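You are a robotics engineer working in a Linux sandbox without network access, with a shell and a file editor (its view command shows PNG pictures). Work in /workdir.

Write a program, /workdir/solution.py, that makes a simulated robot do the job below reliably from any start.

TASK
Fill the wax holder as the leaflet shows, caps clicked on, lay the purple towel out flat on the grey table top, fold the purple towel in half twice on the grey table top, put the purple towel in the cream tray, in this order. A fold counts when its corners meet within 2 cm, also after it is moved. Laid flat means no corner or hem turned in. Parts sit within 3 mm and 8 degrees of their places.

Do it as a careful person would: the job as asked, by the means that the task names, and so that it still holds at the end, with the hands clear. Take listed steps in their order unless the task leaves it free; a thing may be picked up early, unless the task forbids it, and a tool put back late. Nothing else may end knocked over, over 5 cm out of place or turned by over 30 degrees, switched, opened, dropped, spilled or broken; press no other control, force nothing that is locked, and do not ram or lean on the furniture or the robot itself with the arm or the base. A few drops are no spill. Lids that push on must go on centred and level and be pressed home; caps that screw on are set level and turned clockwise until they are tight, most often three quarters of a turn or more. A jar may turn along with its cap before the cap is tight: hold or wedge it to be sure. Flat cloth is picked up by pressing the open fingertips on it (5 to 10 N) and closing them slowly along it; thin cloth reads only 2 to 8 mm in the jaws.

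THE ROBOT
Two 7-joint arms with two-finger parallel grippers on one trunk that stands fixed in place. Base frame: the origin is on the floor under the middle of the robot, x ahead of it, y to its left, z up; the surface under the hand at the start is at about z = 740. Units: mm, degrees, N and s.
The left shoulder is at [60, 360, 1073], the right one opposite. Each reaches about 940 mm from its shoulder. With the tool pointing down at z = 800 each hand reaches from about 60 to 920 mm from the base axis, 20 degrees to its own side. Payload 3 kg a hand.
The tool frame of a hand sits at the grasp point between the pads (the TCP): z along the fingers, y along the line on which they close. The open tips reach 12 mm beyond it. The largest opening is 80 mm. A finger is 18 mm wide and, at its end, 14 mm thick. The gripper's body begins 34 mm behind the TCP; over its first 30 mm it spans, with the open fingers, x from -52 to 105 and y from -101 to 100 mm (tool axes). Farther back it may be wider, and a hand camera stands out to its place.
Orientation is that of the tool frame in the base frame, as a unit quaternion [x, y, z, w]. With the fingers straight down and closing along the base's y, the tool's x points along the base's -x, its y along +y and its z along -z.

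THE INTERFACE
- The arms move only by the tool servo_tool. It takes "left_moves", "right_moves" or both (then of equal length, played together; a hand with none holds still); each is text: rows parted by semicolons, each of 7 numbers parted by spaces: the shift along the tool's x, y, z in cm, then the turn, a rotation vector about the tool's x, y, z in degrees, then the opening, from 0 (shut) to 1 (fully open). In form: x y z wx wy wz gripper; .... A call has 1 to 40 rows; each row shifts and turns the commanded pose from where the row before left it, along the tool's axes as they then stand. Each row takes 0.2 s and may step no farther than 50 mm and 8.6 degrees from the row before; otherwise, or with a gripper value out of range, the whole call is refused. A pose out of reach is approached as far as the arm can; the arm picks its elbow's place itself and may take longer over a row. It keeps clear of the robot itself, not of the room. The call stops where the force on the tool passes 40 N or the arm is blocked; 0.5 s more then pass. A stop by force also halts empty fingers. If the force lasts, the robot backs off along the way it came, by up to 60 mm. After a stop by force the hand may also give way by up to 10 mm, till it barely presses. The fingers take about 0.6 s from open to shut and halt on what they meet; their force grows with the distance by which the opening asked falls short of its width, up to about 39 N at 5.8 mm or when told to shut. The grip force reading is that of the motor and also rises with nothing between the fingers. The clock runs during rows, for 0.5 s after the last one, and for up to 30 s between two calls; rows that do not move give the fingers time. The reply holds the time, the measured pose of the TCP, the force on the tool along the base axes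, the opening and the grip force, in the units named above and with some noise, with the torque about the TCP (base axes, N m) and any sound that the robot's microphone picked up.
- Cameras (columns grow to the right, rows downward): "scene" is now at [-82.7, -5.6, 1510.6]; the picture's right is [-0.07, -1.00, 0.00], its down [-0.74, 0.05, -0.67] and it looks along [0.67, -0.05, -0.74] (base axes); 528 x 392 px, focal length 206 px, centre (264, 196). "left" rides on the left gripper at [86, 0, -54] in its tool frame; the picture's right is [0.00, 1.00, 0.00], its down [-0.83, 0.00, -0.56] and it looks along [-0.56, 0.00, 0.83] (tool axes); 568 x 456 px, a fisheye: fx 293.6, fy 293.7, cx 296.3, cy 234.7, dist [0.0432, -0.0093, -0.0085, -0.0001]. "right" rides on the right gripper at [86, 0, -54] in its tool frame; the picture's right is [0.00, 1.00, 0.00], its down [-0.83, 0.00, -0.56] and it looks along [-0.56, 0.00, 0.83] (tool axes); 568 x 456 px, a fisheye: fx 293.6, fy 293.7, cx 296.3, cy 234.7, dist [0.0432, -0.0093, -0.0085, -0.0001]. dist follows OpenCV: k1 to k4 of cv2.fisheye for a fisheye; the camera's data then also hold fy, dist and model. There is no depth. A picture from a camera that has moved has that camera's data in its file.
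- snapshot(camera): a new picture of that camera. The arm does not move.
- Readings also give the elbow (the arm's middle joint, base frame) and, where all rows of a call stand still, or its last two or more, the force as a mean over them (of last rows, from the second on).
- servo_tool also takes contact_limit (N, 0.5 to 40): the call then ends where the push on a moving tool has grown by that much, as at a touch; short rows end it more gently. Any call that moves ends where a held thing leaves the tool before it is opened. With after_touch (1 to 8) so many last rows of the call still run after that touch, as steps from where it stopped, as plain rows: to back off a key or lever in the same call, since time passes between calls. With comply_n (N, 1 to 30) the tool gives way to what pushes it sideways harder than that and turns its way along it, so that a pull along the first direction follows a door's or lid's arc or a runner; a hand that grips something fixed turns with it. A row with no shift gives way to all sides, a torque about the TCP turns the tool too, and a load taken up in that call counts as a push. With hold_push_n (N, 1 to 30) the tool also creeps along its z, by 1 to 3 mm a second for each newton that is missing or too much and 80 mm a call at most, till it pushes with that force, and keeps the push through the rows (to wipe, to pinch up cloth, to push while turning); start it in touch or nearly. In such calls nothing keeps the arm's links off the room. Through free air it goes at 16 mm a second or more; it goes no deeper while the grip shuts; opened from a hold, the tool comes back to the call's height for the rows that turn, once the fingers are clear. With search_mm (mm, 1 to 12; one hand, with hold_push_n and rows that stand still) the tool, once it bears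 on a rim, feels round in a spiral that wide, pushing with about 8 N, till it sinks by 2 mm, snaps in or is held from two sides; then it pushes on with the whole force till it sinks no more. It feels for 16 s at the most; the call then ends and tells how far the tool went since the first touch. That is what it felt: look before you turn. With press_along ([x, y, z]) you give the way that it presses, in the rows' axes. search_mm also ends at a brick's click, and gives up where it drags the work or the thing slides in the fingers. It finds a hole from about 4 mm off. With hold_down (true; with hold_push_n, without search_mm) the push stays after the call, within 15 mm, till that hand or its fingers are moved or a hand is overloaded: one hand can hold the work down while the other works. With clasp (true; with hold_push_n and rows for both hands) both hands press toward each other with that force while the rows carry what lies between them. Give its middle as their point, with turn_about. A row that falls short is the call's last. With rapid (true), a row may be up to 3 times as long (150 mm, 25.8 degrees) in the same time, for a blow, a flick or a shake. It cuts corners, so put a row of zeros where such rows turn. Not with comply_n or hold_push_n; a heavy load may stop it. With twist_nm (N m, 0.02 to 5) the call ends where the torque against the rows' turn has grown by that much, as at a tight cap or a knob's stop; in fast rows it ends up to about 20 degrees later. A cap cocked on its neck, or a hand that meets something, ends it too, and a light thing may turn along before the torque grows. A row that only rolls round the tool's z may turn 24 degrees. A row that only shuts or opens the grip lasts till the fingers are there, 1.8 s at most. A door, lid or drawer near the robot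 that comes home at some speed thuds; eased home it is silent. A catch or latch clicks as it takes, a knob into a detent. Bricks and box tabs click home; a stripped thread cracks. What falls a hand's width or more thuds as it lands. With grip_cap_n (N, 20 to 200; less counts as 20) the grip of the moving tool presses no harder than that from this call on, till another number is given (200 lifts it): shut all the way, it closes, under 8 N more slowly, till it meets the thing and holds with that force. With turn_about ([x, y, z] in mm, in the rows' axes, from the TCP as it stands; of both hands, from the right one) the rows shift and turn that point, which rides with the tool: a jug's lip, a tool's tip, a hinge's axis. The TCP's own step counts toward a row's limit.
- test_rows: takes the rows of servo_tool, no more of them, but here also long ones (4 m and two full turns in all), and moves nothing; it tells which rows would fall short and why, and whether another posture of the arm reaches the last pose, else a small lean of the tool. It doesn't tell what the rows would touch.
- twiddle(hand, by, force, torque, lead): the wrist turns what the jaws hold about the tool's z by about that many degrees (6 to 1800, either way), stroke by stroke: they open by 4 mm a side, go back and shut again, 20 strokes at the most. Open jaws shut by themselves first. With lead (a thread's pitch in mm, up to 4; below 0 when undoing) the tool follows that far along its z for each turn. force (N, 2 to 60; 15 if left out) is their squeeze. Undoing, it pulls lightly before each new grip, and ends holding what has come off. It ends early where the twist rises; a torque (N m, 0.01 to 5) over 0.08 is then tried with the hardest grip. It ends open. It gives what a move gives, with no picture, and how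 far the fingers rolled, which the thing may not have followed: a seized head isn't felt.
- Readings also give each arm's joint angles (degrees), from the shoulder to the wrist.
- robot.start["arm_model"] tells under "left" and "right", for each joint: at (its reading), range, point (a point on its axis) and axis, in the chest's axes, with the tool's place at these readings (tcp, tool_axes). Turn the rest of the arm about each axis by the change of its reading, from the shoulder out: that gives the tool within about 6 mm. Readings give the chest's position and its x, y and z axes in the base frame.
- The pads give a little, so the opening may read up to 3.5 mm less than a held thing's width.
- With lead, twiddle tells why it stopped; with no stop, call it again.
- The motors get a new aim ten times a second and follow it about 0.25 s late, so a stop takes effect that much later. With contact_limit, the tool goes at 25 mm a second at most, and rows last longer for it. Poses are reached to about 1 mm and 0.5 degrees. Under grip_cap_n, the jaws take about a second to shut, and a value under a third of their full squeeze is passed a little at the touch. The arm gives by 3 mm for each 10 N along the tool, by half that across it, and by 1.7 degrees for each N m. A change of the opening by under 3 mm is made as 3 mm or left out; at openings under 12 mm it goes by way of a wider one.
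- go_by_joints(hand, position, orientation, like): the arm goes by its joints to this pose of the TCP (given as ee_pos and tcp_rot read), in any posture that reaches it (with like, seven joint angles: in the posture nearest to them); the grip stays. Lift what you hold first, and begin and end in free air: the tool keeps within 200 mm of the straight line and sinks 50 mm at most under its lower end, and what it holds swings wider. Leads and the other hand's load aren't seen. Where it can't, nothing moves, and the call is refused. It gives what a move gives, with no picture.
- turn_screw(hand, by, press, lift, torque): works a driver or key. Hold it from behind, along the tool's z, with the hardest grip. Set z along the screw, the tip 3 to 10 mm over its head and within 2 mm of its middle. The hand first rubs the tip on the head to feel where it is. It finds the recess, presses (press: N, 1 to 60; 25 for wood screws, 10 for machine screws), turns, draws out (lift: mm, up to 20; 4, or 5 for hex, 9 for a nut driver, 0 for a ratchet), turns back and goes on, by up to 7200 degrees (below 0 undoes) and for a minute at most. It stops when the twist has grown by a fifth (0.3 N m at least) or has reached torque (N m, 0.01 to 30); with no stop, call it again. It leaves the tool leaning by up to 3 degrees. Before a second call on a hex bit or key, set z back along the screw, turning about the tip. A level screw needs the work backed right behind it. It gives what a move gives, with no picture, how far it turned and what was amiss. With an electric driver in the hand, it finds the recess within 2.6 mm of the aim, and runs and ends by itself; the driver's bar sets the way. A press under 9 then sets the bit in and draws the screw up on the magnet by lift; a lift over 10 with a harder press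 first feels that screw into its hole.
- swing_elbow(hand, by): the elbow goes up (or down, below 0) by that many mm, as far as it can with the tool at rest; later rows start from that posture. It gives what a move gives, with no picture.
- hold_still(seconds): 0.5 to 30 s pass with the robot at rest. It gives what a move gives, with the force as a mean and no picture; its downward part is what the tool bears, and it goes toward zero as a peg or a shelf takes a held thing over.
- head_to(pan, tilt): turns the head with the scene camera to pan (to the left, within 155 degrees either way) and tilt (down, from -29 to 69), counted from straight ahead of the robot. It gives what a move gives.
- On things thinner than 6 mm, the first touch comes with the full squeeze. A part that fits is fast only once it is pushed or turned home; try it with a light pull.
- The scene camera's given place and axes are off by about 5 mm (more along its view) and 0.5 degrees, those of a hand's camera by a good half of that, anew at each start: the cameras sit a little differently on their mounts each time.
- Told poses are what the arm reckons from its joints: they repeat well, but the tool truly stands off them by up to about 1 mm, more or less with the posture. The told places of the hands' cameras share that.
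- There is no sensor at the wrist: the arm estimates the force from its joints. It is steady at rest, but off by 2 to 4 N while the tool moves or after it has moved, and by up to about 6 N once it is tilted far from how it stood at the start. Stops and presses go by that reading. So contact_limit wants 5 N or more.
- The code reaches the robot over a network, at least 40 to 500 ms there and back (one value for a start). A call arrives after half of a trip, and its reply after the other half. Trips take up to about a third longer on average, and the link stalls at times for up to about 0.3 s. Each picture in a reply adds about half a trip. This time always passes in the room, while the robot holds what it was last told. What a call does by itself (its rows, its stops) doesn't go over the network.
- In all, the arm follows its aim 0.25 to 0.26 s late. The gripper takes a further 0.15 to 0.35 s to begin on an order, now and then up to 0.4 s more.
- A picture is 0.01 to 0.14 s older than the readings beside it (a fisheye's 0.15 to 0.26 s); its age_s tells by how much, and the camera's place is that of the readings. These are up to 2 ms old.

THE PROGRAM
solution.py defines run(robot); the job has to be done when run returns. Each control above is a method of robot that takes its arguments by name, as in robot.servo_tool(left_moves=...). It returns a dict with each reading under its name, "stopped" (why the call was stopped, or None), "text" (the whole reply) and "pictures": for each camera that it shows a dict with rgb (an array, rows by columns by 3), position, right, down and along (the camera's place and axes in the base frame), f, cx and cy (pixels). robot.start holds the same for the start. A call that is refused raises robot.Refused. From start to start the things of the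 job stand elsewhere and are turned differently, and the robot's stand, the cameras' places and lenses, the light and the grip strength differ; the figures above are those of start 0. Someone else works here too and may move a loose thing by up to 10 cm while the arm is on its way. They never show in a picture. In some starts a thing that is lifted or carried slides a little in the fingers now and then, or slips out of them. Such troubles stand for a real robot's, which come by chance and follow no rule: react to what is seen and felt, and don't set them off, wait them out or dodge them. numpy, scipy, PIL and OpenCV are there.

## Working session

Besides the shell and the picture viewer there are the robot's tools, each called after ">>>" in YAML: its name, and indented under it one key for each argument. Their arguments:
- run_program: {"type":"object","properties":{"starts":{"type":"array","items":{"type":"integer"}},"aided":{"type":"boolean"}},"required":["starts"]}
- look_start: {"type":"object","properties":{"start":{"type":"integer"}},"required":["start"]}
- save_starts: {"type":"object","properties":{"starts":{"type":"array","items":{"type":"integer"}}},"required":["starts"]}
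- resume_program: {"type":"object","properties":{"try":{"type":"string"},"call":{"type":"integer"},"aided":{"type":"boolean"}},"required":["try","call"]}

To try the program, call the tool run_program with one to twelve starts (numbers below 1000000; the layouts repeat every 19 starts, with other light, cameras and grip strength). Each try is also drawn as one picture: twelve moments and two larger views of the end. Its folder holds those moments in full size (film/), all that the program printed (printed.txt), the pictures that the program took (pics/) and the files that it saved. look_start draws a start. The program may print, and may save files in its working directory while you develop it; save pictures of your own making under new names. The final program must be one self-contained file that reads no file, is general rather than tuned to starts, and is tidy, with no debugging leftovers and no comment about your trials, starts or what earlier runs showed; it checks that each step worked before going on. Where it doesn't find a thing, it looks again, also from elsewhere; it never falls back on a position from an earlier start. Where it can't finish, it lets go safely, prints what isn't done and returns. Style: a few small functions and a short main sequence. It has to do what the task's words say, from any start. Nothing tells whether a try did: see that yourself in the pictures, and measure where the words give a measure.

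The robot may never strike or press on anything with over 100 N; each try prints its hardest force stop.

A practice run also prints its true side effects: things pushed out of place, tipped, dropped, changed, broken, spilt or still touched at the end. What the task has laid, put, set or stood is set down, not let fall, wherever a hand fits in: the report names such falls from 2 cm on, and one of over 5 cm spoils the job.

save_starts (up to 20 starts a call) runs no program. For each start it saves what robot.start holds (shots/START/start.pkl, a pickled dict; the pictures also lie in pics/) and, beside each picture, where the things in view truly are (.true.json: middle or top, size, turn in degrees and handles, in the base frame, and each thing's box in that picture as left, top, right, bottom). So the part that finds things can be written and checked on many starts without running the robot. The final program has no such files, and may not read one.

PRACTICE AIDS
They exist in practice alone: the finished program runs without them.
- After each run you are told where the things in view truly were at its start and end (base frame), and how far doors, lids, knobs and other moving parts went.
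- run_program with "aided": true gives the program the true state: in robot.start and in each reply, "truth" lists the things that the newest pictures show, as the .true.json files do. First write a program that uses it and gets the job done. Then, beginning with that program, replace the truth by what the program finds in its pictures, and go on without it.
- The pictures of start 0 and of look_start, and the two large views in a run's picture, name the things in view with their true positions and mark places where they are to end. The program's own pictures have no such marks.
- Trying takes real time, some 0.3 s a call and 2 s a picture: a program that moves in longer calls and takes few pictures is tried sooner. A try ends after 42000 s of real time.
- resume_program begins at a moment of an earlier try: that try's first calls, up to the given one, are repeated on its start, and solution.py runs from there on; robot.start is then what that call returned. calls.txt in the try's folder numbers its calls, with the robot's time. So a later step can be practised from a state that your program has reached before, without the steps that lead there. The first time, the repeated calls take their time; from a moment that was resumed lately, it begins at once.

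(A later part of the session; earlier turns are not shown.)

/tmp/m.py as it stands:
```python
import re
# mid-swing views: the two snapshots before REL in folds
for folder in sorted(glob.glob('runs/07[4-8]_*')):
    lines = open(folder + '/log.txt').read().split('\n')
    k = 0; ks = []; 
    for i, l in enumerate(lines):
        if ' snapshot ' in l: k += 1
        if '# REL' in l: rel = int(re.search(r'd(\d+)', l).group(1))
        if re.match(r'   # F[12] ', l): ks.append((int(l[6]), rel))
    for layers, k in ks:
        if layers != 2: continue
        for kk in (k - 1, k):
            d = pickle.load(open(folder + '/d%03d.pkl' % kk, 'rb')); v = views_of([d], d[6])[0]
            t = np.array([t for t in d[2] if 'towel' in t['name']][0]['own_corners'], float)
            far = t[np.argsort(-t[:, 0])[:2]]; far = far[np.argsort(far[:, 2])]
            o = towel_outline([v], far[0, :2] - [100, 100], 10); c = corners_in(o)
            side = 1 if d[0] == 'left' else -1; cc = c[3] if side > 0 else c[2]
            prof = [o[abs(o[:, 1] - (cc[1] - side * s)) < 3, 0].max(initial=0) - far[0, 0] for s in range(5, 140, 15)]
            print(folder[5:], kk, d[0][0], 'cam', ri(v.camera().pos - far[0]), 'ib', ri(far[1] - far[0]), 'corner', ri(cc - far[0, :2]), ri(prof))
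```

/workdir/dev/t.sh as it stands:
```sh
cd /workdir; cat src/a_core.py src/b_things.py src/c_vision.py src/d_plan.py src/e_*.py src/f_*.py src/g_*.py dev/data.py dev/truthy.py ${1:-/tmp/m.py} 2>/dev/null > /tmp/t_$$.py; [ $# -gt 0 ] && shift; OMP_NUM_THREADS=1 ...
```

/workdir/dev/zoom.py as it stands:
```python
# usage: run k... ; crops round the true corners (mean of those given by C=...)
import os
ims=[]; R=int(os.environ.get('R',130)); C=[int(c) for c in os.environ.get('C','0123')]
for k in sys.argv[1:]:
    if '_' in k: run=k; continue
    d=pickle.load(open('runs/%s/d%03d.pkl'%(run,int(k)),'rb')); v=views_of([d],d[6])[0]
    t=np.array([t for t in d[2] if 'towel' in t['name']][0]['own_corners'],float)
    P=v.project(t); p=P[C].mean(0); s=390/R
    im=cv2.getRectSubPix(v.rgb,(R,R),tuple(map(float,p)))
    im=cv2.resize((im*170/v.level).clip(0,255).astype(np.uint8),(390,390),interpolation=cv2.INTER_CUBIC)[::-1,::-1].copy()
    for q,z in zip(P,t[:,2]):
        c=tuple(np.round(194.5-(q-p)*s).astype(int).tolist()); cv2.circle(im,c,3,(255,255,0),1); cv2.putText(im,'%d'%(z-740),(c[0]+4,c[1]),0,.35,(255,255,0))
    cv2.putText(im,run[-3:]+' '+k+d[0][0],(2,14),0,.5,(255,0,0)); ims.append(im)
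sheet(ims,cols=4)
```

```bash
cd /workdir; for d in runs/04[89]_* runs/057_*; do python3 dev/att.py $d | head -2 | cut -c1-150; done; R=300 C=3 sh dev/t.sh dev/zoom.py 074_start209 57 59 60 61 074_start211 60 62 63 64 074_start221 74 76 074_start216 65 66
```

```text
[]
[]
[]
[]
[]
[]
049 171 d061 0.25 short ['2', '3'] ['13', '17']  [] l3.9 r0.0 r4.4 -> 0.84  
049 171 d066 0.84 short ['2', '3'] ['19', '15']  [] l4.2 r4.4 -> 1.00 FLAT 
[]
049 176 d054 0.24 short ['2', '3'] ['14', '12']  [] l5.0 r0.0 r6.2 -> 0.97  
049 176 d059 0.97 short ['3', '2'] ['12', '24']  [] r4.4 l4.8 -> 0.98  
049 178 d055 0.25 false ['x', '3'] ['15', '17']  [] r12.6 l4.8 -> 0.20  
049 178 d061 0.20 long ['0', '3'] ['18', '19']  [] r5.0 l4.5 -> 0.38  
049 183 d070 0.24 short ['2', '3'] ['12', '13']  [] l3.1 r3.7 -> 0.95  REACH
049 183 d074 0.95 short ['2', '3'] ['13', '16']  [] l5.0 -> 0.49  REACH
049 189 d048 0.23 short ['2', '3'] ['15', '8']  [] l4.2 r0.0 r3.6 -> 0.90  
049 189 d053 0.90 short ['1', '0'] ['16', '13']  [] l4.8 r4.8 -> 0.85  
[]
057 195 d048 0.24 short ['2', '3'] ['10', '10']  [189] l4.6 r0.0 r7.0 -> 0.76  
057 195 d053 0.76 false ['2', 'x'] ['14', '15']  [184] l4.6 r6.3 -> 0.76  
```

View /workdir/dev/a.png

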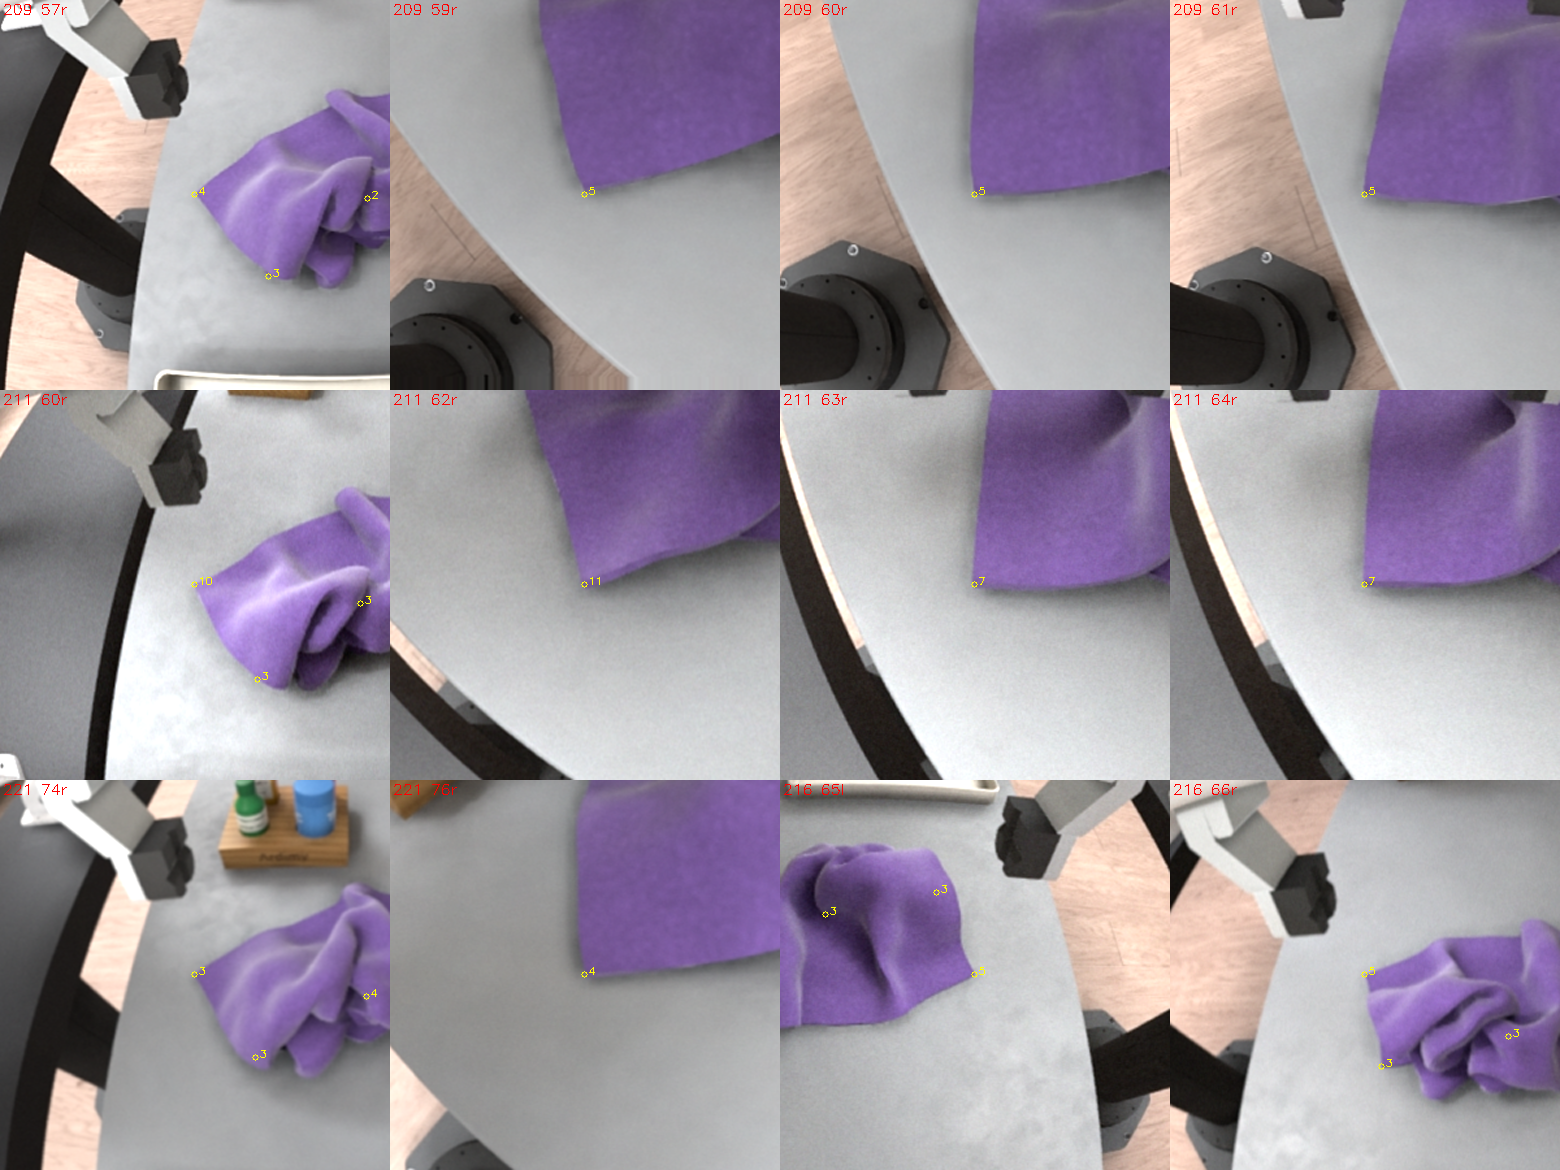

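```bash
cd /workdir; sed -n 505,535p runs/074_start216/log.txt | cut -c1-260; grep -n "choose_corners" runs/074_start216/log.txt runs/074_start221/log.txt| cut -c1-200
```

```text
287 test_rows {} tNone ['right hand would fall short: row 3, 4, 5 (row 3: the arm would meet the other arm; short by 42.0 mm and 2.0 degrees; no clear posture reaches the last pose from here; it does with the tool turned by [28.0, 9.0, -5.0] degrees about the 
288 test_rows {} tNone ['right hand would fall short: row 3, 4, 5 (row 3: the arm would meet the other arm; short by 37.0 mm and 1.0 degrees; another posture of the arm reaches the last pose)']
289 test_rows {} tNone ['right hand would fall short: row 3, 4, 5 (row 3: the arm would meet the other arm; short by 45.0 mm and 2.0 degrees; no clear posture reaches the last pose from here; it does with the tool turned by [26.0, -14.0, -7.0] degrees about th
290 test_rows {} tNone ['right hand would fall short: row 3, 4, 5 (row 3: the arm would meet the other arm; short by 33.0 mm and 2.0 degrees; another posture of the arm reaches the last pose)']
291 test_rows {} tNone ['right hand would fall short: row 3, 4, 5 (row 3: the arm would meet the other arm; short by 29.0 mm and 2.0 degrees; another posture of the arm reaches the last pose)']
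292 test_rows {} tNone ['right hand would fall short: row 3, 4, 5 (row 3: the arm would meet the other arm; short by 36.0 mm and 0.0 degrees; no clear posture reaches the last pose from here; it does with the tool turned by [30.0, 2.0, 0.0] degrees about the b
293 test_rows {} tNone ['right hand would fall short: row 3, 4, 5 (row 3: the arm would meet the other arm; short by 37.0 mm and 2.0 degrees; no clear posture reaches the last pose from here; it does with the tool turned by [15.0, -3.0, -2.0] degrees about the
294 test_rows {} tNone ['right hand would fall short: row 3, 4, 5 (row 3: the arm would meet the other arm; short by 22.0 mm and 1.0 degrees; another posture of the arm reaches the last pose)']
295 test_rows {} tNone ['right hand would fall short: row 3, 4, 5 (row 3: the arm would meet the other arm; short by 32.0 mm and 1.0 degrees; no clear posture reaches the last pose from here; it does with the tool turned by [15.0, 1.0, -3.0] degrees about the 
296 test_rows {} tNone ['right hand would fall short: row 3, 4, 5 (row 3: the arm would meet the other arm; short by 40.0 mm and 1.0 degrees; no clear posture reaches the last pose from here; it does with the tool turned by [15.0, 1.0, 3.0] degrees about the b
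297 test_rows {} tNone ['right hand would fall short: row 3, 4, 5 (row 3: the arm would meet the other arm; short by 48.0 mm and 3.0 degrees; no clear posture reaches the last pose from here; it does with the tool turned by [24.0, -14.0, -11.0] degrees about t
298 test_rows {} tNone ['right hand would fall short: row 3, 4, 5 (row 3: the arm would meet the other arm; short by 45.0 mm and 3.0 degrees; no clear posture reaches the last pose from here; it does with the tool turned by [28.0, -7.0, -7.0] degrees about the
299 test_rows {} tNone ['right hand would fall short: row 3, 4, 5 (row 3: the arm would meet the other arm; short by 38.0 mm and 1.0 degrees; no clear posture reaches the last pose from here; it does with the tool turned by [28.0, 2.0, -10.0] degrees about the
300 test_rows {} tNone ['right hand would fall short: row 3, 4, 5 (row 3: the arm would meet the other arm; short by 14.0 mm and 1.0 degrees; another posture of the arm reaches the last pose)']
301 test_rows {} tNone ['right hand would fall short: row 3, 4, 5 (row 3: the arm would meet the other arm; short by 40.0 mm and 2.0 degrees; another posture of the arm reaches the last pose)']
302 test_rows {} tNone ['right hand would fall short: row 3, 4, 5 (row 3: the arm would meet the other arm; short by 49.0 mm and 3.0 degrees; no clear posture reaches the last pose from here; it does with the tool turned by [26.0, 1.0, -15.0] degrees about the
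303 test_rows {} tNone ['right hand would fall short: row 3, 4, 5 (row 3: the arm would meet the other arm; short by 52.0 mm and 5.0 degrees; no clear posture reaches the last pose from here; it does with the tool turned by [16.0, -25.0, 0.0] degrees about the
304 test_rows {} tNone ['right hand would fall short: row 3, 4, 5 (row 3: the arm would meet the other arm; short by 24.0 mm and 3.0 degrees; another posture of the arm reaches the last pose)']
305 test_rows {} tNone ['right hand would fall short: row 3, 4, 5 (row 3: the arm would meet the other arm; short by 12.0 mm and 2.0 degrees; another posture of the arm reaches the last pose)']
306 test_rows {} tNone ['right hand would fall short: row 3, 4, 5 (row 3: the arm would meet the other arm; short by 20.0 mm and 2.0 degrees; another posture of the arm reaches the last pose)']
307 test_rows {} tNone ['right hand would fall short: row 3, 4, 5 (row 3: the arm would meet the other arm; short by 29.0 mm and 3.0 degrees; no clear posture reaches the last pose from here; it does with the tool turned by [13.0, 8.0, 0.0] degrees about the b
308 test_rows {} tNone ['right hand would fall short: row 4, 5 (row 4: the arm would meet the other arm; short by 60.0 mm and 0.0 degrees; another posture of the arm reaches the last pose)']
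309 test_rows {} tNone ['right hand would fall short: row 3, 4, 5 (row 3: the arm would meet the other arm; short by 33.0 mm and 5.0 degrees; no clear posture reaches the last pose from here; it does with the tool turned by [14.0, 5.0, 0.0] degrees about the b
310 test_rows {} tNone ['right hand would fall short: row 3, 4, 5 (row 3: the arm would meet the other arm; short by 13.0 mm and 2.0 degrees; another posture of the arm reaches the last pose)']
311 test_rows {} tNone ['right hand would fall short: row 3, 4, 5 (row 3: the arm would meet the other arm; short by 36.0 mm and 4.0 degrees; no clear posture reaches the last pose from here; it does with the tool turned by [13.0, 8.0, 0.0] degrees about the b
312 test_rows {} tNone ['right hand would fall short: row 4, 5 (row 4: the arm would meet the other arm; short by 35.0 mm and 0.0 degrees; another posture of the arm reaches the last pose)']
313 test_rows {} tNone ['right hand would fall short: row 3, 4, 5 (row 3: the arm would meet the other arm; short by 8.0 mm and 1.0 degrees; another posture of the arm reaches the last pose)']
314 test_rows {} tNone ['right hand would fall short: row 3, 4, 5 (row 3: the arm would meet the other arm; short by 44.0 mm and 6.0 degrees; no clear posture reaches the last pose from here; it does with the tool turned by [14.0, 5.0, 0.0] degrees about the b
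315 test_rows {} tNone ['every row is in reach']
316 servo_tool {} | r n23 [633.6,-30.6,871.2] F[0.2,-1.7,0.1] w52.1/0.0 j[17,32,10,108,38,37,66] t497.0 ['stopped in row 23 (right hand): the force on the tool passed its limit at 46 N (the readings are from after the stop) (hand on the other arm); the command
   # take_corners RAISED Surprise("the towel's corner can't be taken")
runs/074_start216/log.txt:488:   # choose_corners 0.4s [('left', '17', '[845,20]', '18', 1), ('right', '15', '[605,-16]', '153', -1)]
runs/074_start216/log.txt:554:   # choose_corners 0.3s [('left', '14', '[518,2]', '153', 1)]
runs/074_start216/log.txt:588:   # choose_corners 0.3s [('left', '32', '[817,77]', '78', 1), ('right', '38', '[517,36]', '112', -1)]
runs/074_start216/log.txt:651:   # choose_corners 0.5s [('left', '27', '[687,141]', '97', 1), ('right', '19', '[500,-63]', '-134', -1)]
runs/074_start216/log.txt:704:   # choose_corners 0.5s [('right', '12', '[691,-169]', '-67', -1), ('left', '11', '[482,-158]', '-140', 1)]
runs/074_start216/log.txt:751:   # choose_corners 0.3s [('right', '9', '[787,-145]', '-47', -1), ('left', '11', '[505,-139]', '-138', 1)]
runs/074_start216/log.txt:801:   # choose_corners 0.5s [('left', '17', '[785,196]', '43', 1), ('right', '7', '[502,171]', '143', -1)]
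runs/074_start216/log.txt:858:   # choose_corners 0.3s [('left', '7', '[496,142]', '142', 1), ('right', '6', '[493,-136]', '-142', -1)]
runs/074_start216/log.txt:911:   # choose_corners 0.3s [('right', '11', '[725,-128]', '-44', -1), ('left', '5', '[514,-142]', '-134', 1)]
runs/074_start216/log.txt:964:   # choose_corners 0.3s [('left', '14', '[884,100]', '69', 1), ('right', '9', '[507,-7]', '-157', -1)]
runs/074_start216/log.txt:1017:   # choose_corners 0.5s [('left', '8', '[741,89]', '21', 1), ('right', '25', '[511,129]', '-155', -1)]
runs/074_start216/log.txt:1086:   # choose_corners 0.4s [('right', '28', '[814,-115]', '-82', -1), ('left', '15', '[524,0]', '149', 1)]
runs/074_start216/log.txt:1139:   # choose_corners 0.4s [('right', '12', '[694,-122]', '14', -1), ('left', '25', '[509,-148]', '-142', 1)]
runs/074_start216/log.txt:1192:   # choose_corners 0.5s [('right', '17', '[824,-80]', '-61', -1), ('left', '22', '[518,-31]', '-174', 1)]
runs/074_start221/log.txt:533:   # choose_corners 0.9s [('left', '12', '[601,42]', '26', 1), ('right', '12', '[369,-45]', '170', -1)]
runs/074_start221/log.txt:582:   # choose_corners 0.6s [('right', '19', '[569,-126]', '-88', -1), ('left', '25', '[324,-45]', '-179', 1)]
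runs/074_start221/log.txt:639:   # choose_corners 0.7s [('right', '22', '[311,-194]', '-148', -1), ('left', '15', '[288,75]', '109', 1)]
runs/074_start221/log.txt:692:   # choose_corners 0.6s [('right', '10', '[559,-264]', '-51', -1), ('left', '43', '[335,-236]', '-129', 1)]
runs/074_start221/log.txt:748:   # choose_corners 0.7s [('right', '21', '[440,-75]', '-27', 1)]
runs/074_start221/log.txt:782:   # choose_corners 1.2s [('right', '12', '[670,-145]', '-69', -1), ('left', '22', '[453,-77]', '-107', 1)]
runs/074_start221/log.txt:822:   # choose_corners 0.9s [('right', '33', '[621,-147]', '-78', -1), ('left', '18', '[293,-53]', '-178', 1)]
runs/074_start221/log.txt:868:   # choose_corners 0.8s [('right', '12', '[627,-122]', '9', 1), ('left', '12', '[306,101]', '119', -1)]
runs/074_start221/log.txt:921:   # choose_corners 0.9s [('right', '10', '[555,-248]', '-51', -1), ('left', '8', '[303,-224]', '-150', 1)]
runs/074_start221/log.txt:981:   # choose_corners 0.7s [('left', '8', '[639,44]', '35', -1), ('right', '8', '[600,-246]', '-55', 1)]
runs/074_start221/log.txt:1132:   # choose_corners 0.6s [('left', '28', '[593,-16]', '54', 1), ('right', '5', '[306,5]', '129', -1)]
runs/074_start221/log.txt:1185:   # choose_corners 0.6s [('right', '9', '[323,-204]', '-137', -1), ('left', '14', '[302,73]', '151', 1)]
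runs/074_start221/log.txt:1238:   # choose_corners 0.5s [('right', '12', '[301,-208]', '-139', -1), ('left', '20', '[300,72]', '148', 1)]
runs/074_start221/log.txt:1291:   # choose_corners 0.7s [('left', '10', '[300,-198]', '-139', 1)]
runs/074_start221/log.txt:1325:   # choose_corners 0.7s [('right', '27', '[674,-186]', '-71', -1), ('left', '7', '[305,-63]', '161', 1)]
runs/074_start221/log.txt:1378:   # choose_corners 0.9s [('right', '10', '[563,-39]', '-4', 1), ('left', '14', '[323,116]', '121', -1)]
```

```bash
cd /workdir; grep -h "^F1" runs/0*/printed.txt | cut -c1-200; grep -h "^F2" runs/0*/printed.txt | cut -c1-200; grep -n "flipped\|wound\|corners_in\|\.holds(" src/*.py | cut -c1-140; grep -n "== fold ok" -A32 runs/074_start221/log.txt | sed -n 1,34p | cut -c1-230
```

```text
F1 w[4.3, 4.6] | l L381 seen[1,-7] end[-35,-47] moved[0,1] err[10,-17] | r L380 seen[-3,1] end[-39,21] moved[0,0] err[3,-9]
F1 w[3.8, 3.8] | l L395 seen[3,1] end[-34,-46] moved[0,0] err[-8,-24] | r L380 seen[5,-1] end[-38,15] moved[3,-1] err[4,-18]
F1 w[3.6, 4.2] | l L396 seen[3,1] end[-35,-44] moved[0,0] err[-4,-15] | r L380 seen[4,0] end[-38,16] moved[2,0] err[-1,-12]
F1 w[4.2, 4.2] | l L378 seen[6,2] end[-36,-40] moved[0,0] err[14,-14] | r L381 seen[2,0] end[-38,19] moved[4,2] err[-1,-12]
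F1 w[4.1, 4.2] | l L374 seen[4,3] end[-36,-39] moved[0,1] err[14,-12] | r L373 seen[0,-1] end[-41,17] moved[2,1] err[-2,-12]
F1 w[2.9, 2.9] | l L397 seen[1,1] end[-40,-43] moved[0,0] err[-10,-15] | r L391 seen[2,-4] end[-40,13] moved[0,0] err[-17,-12]
F1 w[3.1, 3.3] | l L395 seen[2,0] end[-34,-48] moved[-1,0] err[-10,-19] | r L367 seen[10,-2] end[-33,11] moved[10,-3] err[2,-8]
F2 w[6.6, 8.5] pre far[8,2] near[16,9] | L245 seen[9,-6] mid[8,-2] end[-41,-38] moved[1,0] | ib,it,ot [[9,3],[23,-2],[8,-2]] max 23
F2 w[7.8, 14.3] pre far[11,0] near[10,5] | L254 seen[11,1] mid[9,-3] end[-40,-26] moved[2,0] | ib,it,ot [[8,-3],[22,2],[7,1]] max 22
F2 w[7.8, 8.3] pre far[11,0] near[10,5] | L254 seen[11,2] mid[8,-2] end[-43,-25] moved[1,0] | ib,it,ot [[8,-2],[22,3],[6,1]] max 22
F2 w[7.3, 14.3] pre far[11,0] near[10,5] | L253 seen[11,2] mid[9,-3] end[-34,-23] moved[2,0] | ib,it,ot [[8,-2],[24,1],[8,1]] max 24
F2 w[7.8, 14.0] pre far[11,0] near[10,5] | L254 seen[10,3] mid[8,-3] end[-45,-23] moved[1,0] | ib,it,ot [[8,-2],[16,4],[2,1]] max 17
F2 w[7.5, 14.0] pre far[11,0] near[10,5] | L254 seen[12,2] mid[9,-2] end[-50,-25] moved[1,0] | ib,it,ot [[8,-2],[14,1],[-3,0]] max 17
F2 w[7.5, 14.6] pre far[11,0] near[10,5] | L254 seen[11,3] mid[9,-3] end[-64,-24] moved[0,0] | ib,it,ot [[9,-2],[0,5],[-14,2]] max 23
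F2 w[7.8, 12.0] pre far[11,0] near[10,5] | L253 seen[13,4] mid[10,-3] end[-44,-24] moved[1,0] | ib,it,ot [[9,-3],[15,4],[2,-1]] max 16
F2 w[7.8, 12.0] pre far[11,0] near[10,5] | L254 seen[12,3] mid[10,-3] end[-50,-29] moved[1,0] | ib,it,ot [[8,-2],[8,-1],[-4,-7]] max 13
F2 w[6.2, 7.1] pre far[17,4] near[23,-10] | L257 seen[17,4] mid[13,-1] end[-46,-26] moved[0,0] | ib,it,ot [[13,-1],[5,-12],[5,-3]] max 14
F2 w[6.5, 9.1] pre far[11,-2] near[14,-5] | L249 seen[7,7] mid[-1,-4] end[-57,-22] moved[0,0] | ib,it,ot [[-1,-1],[14,-10],[-5,-6]] max 19
F2 w[6.2, 7.0] pre far[11,-2] near[14,9] | L250 seen[17,5] mid[11,-2] end[-46,-28] moved[0,0] | ib,it,ot [[11,0],[17,0],[-1,-6]] max 19
F2 w[6.6, 9.4] pre far[12,-1] near[10,12] | L251 seen[20,2] mid[9,0] end[-43,-31] moved[0,0] | ib,it,ot [[9,4],[14,-4],[-9,-14]] max 25
F2 w[5.9, 6.6] pre far[15,-16] near[13,-14] | L259 seen[-82,3] mid[12,-20] end[-232,-44] moved[0,0] | ib,it,ot [[12,-20],[-282,-44],[-290,-28]] max 302
F2 w[6.8, 8.1] pre far[7,0] near[18,-14] | L257 seen[9,4] mid[8,-5] end[-53,-29] moved[0,0] | ib,it,ot [[8,-5],[1,-15],[-6,-3]] max 15
F2 w[7.3, 14.3] pre far[11,0] near[10,5] | L254 seen[12,3] mid[9,-2] end[-50,-28] moved[1,0] | ib,it,ot [[8,-2],[14,-3],[-1,-6]] max 15
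F2 w[7.8, 13.1] pre far[12,-1] near[10,12] | L253 seen[19,2] mid[8,-1] end[-44,-31] moved[0,0] | ib,it,ot [[9,3],[18,-2],[-1,-9]] max 21
F2 w[6.3, 6.6] pre far[12,-1] near[10,12] | L249 seen[22,0] mid[11,-1] end[-38,-57] moved[0,0] | ib,it,ot [[11,3],[21,-5],[5,-15]] max 22
F2 w[8.7, 13.9] pre far[12,-2] near[11,11] | L233 seen[18,1] mid[9,-1] end[-63,-30] moved[0,0] | ib,it,ot [[9,3],[12,-3],[-5,-17]] max 25
src/a_core.py:237:    def wound(self, hand):
src/a_core.py:239:        return abs(self.now[hand + "_joint angles"][2]) > 30 or self.flipped(hand)
src/a_core.py:241:    def flipped(self, hand):
src/e_holder.py:87:        if self.rig.wound(hand) and not self.load():
src/f_sight.py:54:def corners_in(outline):
src/f_sight.py:84:    corners = corners_in(outline)
src/f_towel.py:50:    if not all(bench.rig.holds(hand) for hand in ways):
src/f_towel.py:59:        if rig.flipped(hand):
src/f_towel.py:113:    if all(rig.holds(hand) and rig.width(hand) > least for hand in hands):
src/f_towel.py:207:    corners = corners_in(outline)
src/f_towel.py:249:        hands = [hand for hand in SIDE if bench.rig.holds(hand)]
src/f_wfold.py:24:    left, right = (corners_in(towel_outline([bench.rig.look(hand)], bench.towel, layers * LAYER)) for hand in SIDE)
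src/f_wfold.py:32:        corners, opening = corners_in(outline), how.opening + 4 * attempt
src/f_wfold.py:57:    sides = np.sort(sides_of(corners_in(outline)))
src/f_wfold.py:82:    corners, (x, y) = corners_in(outline), bench.place
src/f_wfold.py:90:    if not np.allclose(sides_of(corners_in(outline)), FIRST_FOLD.size[::-1] * 2, atol=25):
src/f_wfold.py:112:    rig, corners = bench.rig, corners_in(outline)
src/f_wfold.py:116:    corner = corners_in(towel_outline([rig.look("right")], bench.towel, PILE))[3]
1066:   # == fold ok call 675 t1296
1067-676 servo_tool {} | l n9 [479.5,329.9,1000.8] F[0.4,-1.5,-1.1] w80.1/0.0 j[0,-16,7,147,-11,50,-76] t1299.0 []
1068-677 servo_tool {} | r n17 [526.3,-73.4,782.0] F[2.4,0.6,0.4] w80.1/0.0 j[-4,36,33,124,-39,31,60] t1303.8 []
1069-678 servo_tool {'contact_limit': 6} | r n5 [529.0,-73.0,761.9] F[1.0,-0.4,1.3] w80.1/0.0 j[-3,39,31,122,-41,29,60] t1305.5 []
1070-679 servo_tool {'hold_push_n': 4} | r n4 [529.0,-72.9,760.5] F[-0.8,0.0,2.2] w80.1/0.0 j[-2,39,30,122,-41,29,60] t1306.9 []
1071-680 servo_tool {'hold_push_n': 4} | r n30 [465.4,-111.8,760.1] F[-2.3,3.9,2.3] w79.9/0.0 j[-18,37,41,135,-59,28,-22] t1313.5 []
1072-   # REL d129 [('[465,-112,760]', 79.9)]
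1073-681 servo_tool {} | r n9 [465.4,-113.1,843.4] F[0.1,0.5,-1.6] w80.1/0.1 j[-31,26,57,140,-42,33,-34] t1316.0 []
1074-682 servo_tool {} | l n14 [467.2,-2.0,1000.0] F[2.2,-2.1,0.5] w80.1/0.1 j[18,9,27,118,-13,62,-39] | r n14 [467.5,-223.0,1000.5] F[0.3,1.1,-0.2] w80.1/0.0 j[-93,28,117,141,-38,64,-40] t1320.2 []
1075-683 hold_still {'seconds': 0.5} t1321.3 []
1076-684 snapshot {'camera': 'left'} tNone 
1077-   # look d130
1078-685 hold_still {'seconds': 0.5} t1322.6 []
1079-686 snapshot {'camera': 'right'} tNone 
1080-   # look d131
1081-   # OVER d131 seen [[333,4],[306,-197],[614,-205],[613,1]] sides [203,307,206,280] area 0.485 own [[613,-14,748],[348,-4,753],[338,12,743],[601,4,746]] open 0.51 gaps [265,276,19,22,253,263]
1082-   # == spin ok call 686 t1323
1083-   #   hem [[333,4],[306,-197]] own [[613,-14,748],[348,-4,753],[338,12,743],[601,4,746]]
1084-687 servo_tool {} | l n6 [350.0,-26.4,880.2] F[1.3,-1.1,0.1] w51.9/0.0 j[23,9,29,143,-19,27,-22] | r n6 [324.5,-168.3,880.0] F[1.3,1.4,-0.2] w51.9/0.0 j[-96,24,120,168,-53,30,-15] t1325.6 []
1085-688 hold_still {'seconds': 0.5} t1326.8 []
1086-689 snapshot {'camera': 'left'} tNone 
1087-   # look d132
1088-690 hold_still {'seconds': 0.5} t1328.1 []
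1089-691 snapshot {'camera': 'right'} tNone 
1090-   # look d133
1091-   #   hem [[331,13],[309,-197]] own [[613,-14,748],[348,-4,753],[338,12,743],[601,4,746]]
1092-692 servo_tool {} | l n4 [349.7,-15.9,788.4] F[2.3,-2.9,-0.9] w51.9/0.0 j[31,23,16,141,-41,17,-6] | r n4 [328.1,-169.4,789.0] F[0.4,-1.3,1.8] w51.9/0.1 j[-120,-11,161,169,9,-4,-57] t1330.3 []
1093-693 servo_tool {'contact_limit': 10} | l n6 [348.4,-15.1,759.4] F[1.8,-1.4,-0.8] w51.9/0.0 j[34,28,12,139,-45,14,-2] | r n6 [327.7,-169.9,759.7] F[1.4,0.4,2.2] w51.9/0.0 j[-128,-18,165,167,-6,-10,-45] t1332.1 []
1094-694 servo_tool {'hold_push_n': 8} | l n4 [348.4,-15.3,755.9] F[0.7,1.9,9.8] w51.9/0.0 j[35,28,12,138,-45,14,-2] | r n4 [327.5,-169.9,756.8] F[-0.1,1.2,4.5] w52.1/0.1 j[-128,-19,164,167,-7,-10,-44] t1333.6 []
1095-695 servo_tool {'hold_push_n': 8} | l n1 [349.6,-16.0,756.7] F[0.8,-3.1,7.9] w7.3/28.0 j[36,28,11,138,-46,13,-1] | r n1 [328.8,-169.8,757.5] F[2.4,0.2,7.8] w9.9/32.0 j[-128,-19,164,167,-9,-10,-43] t1335.8 []
1096-696 servo_tool {} | l n3 [347.9,-14.0,776.4] F[-0.3,-2.1,-2.6] w5.9/22.4 j[33,25,15,140,-42,16,-4] | r n3 [327.6,-169.8,777.9] F[0.0,1.1,0.1] w6.6/32.3 j[-125,-13,161,168,-9,-6,-44] t1337.0 []
1097-697 servo_tool {} | l n1 [347.8,-14.3,776.5] F[-0.5,-2.2,-2.3] w5.9/23.0 j[33,25,15,140,-42,16,-4] | r n1 [327.6,-169.8,777.8] F[-0.1,1.0,0.2] w6.6/31.2 j[-125,-13,161,168,-9,-6,-44] t1337.9 []
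1098-   # pinch 30.4s True
--
```

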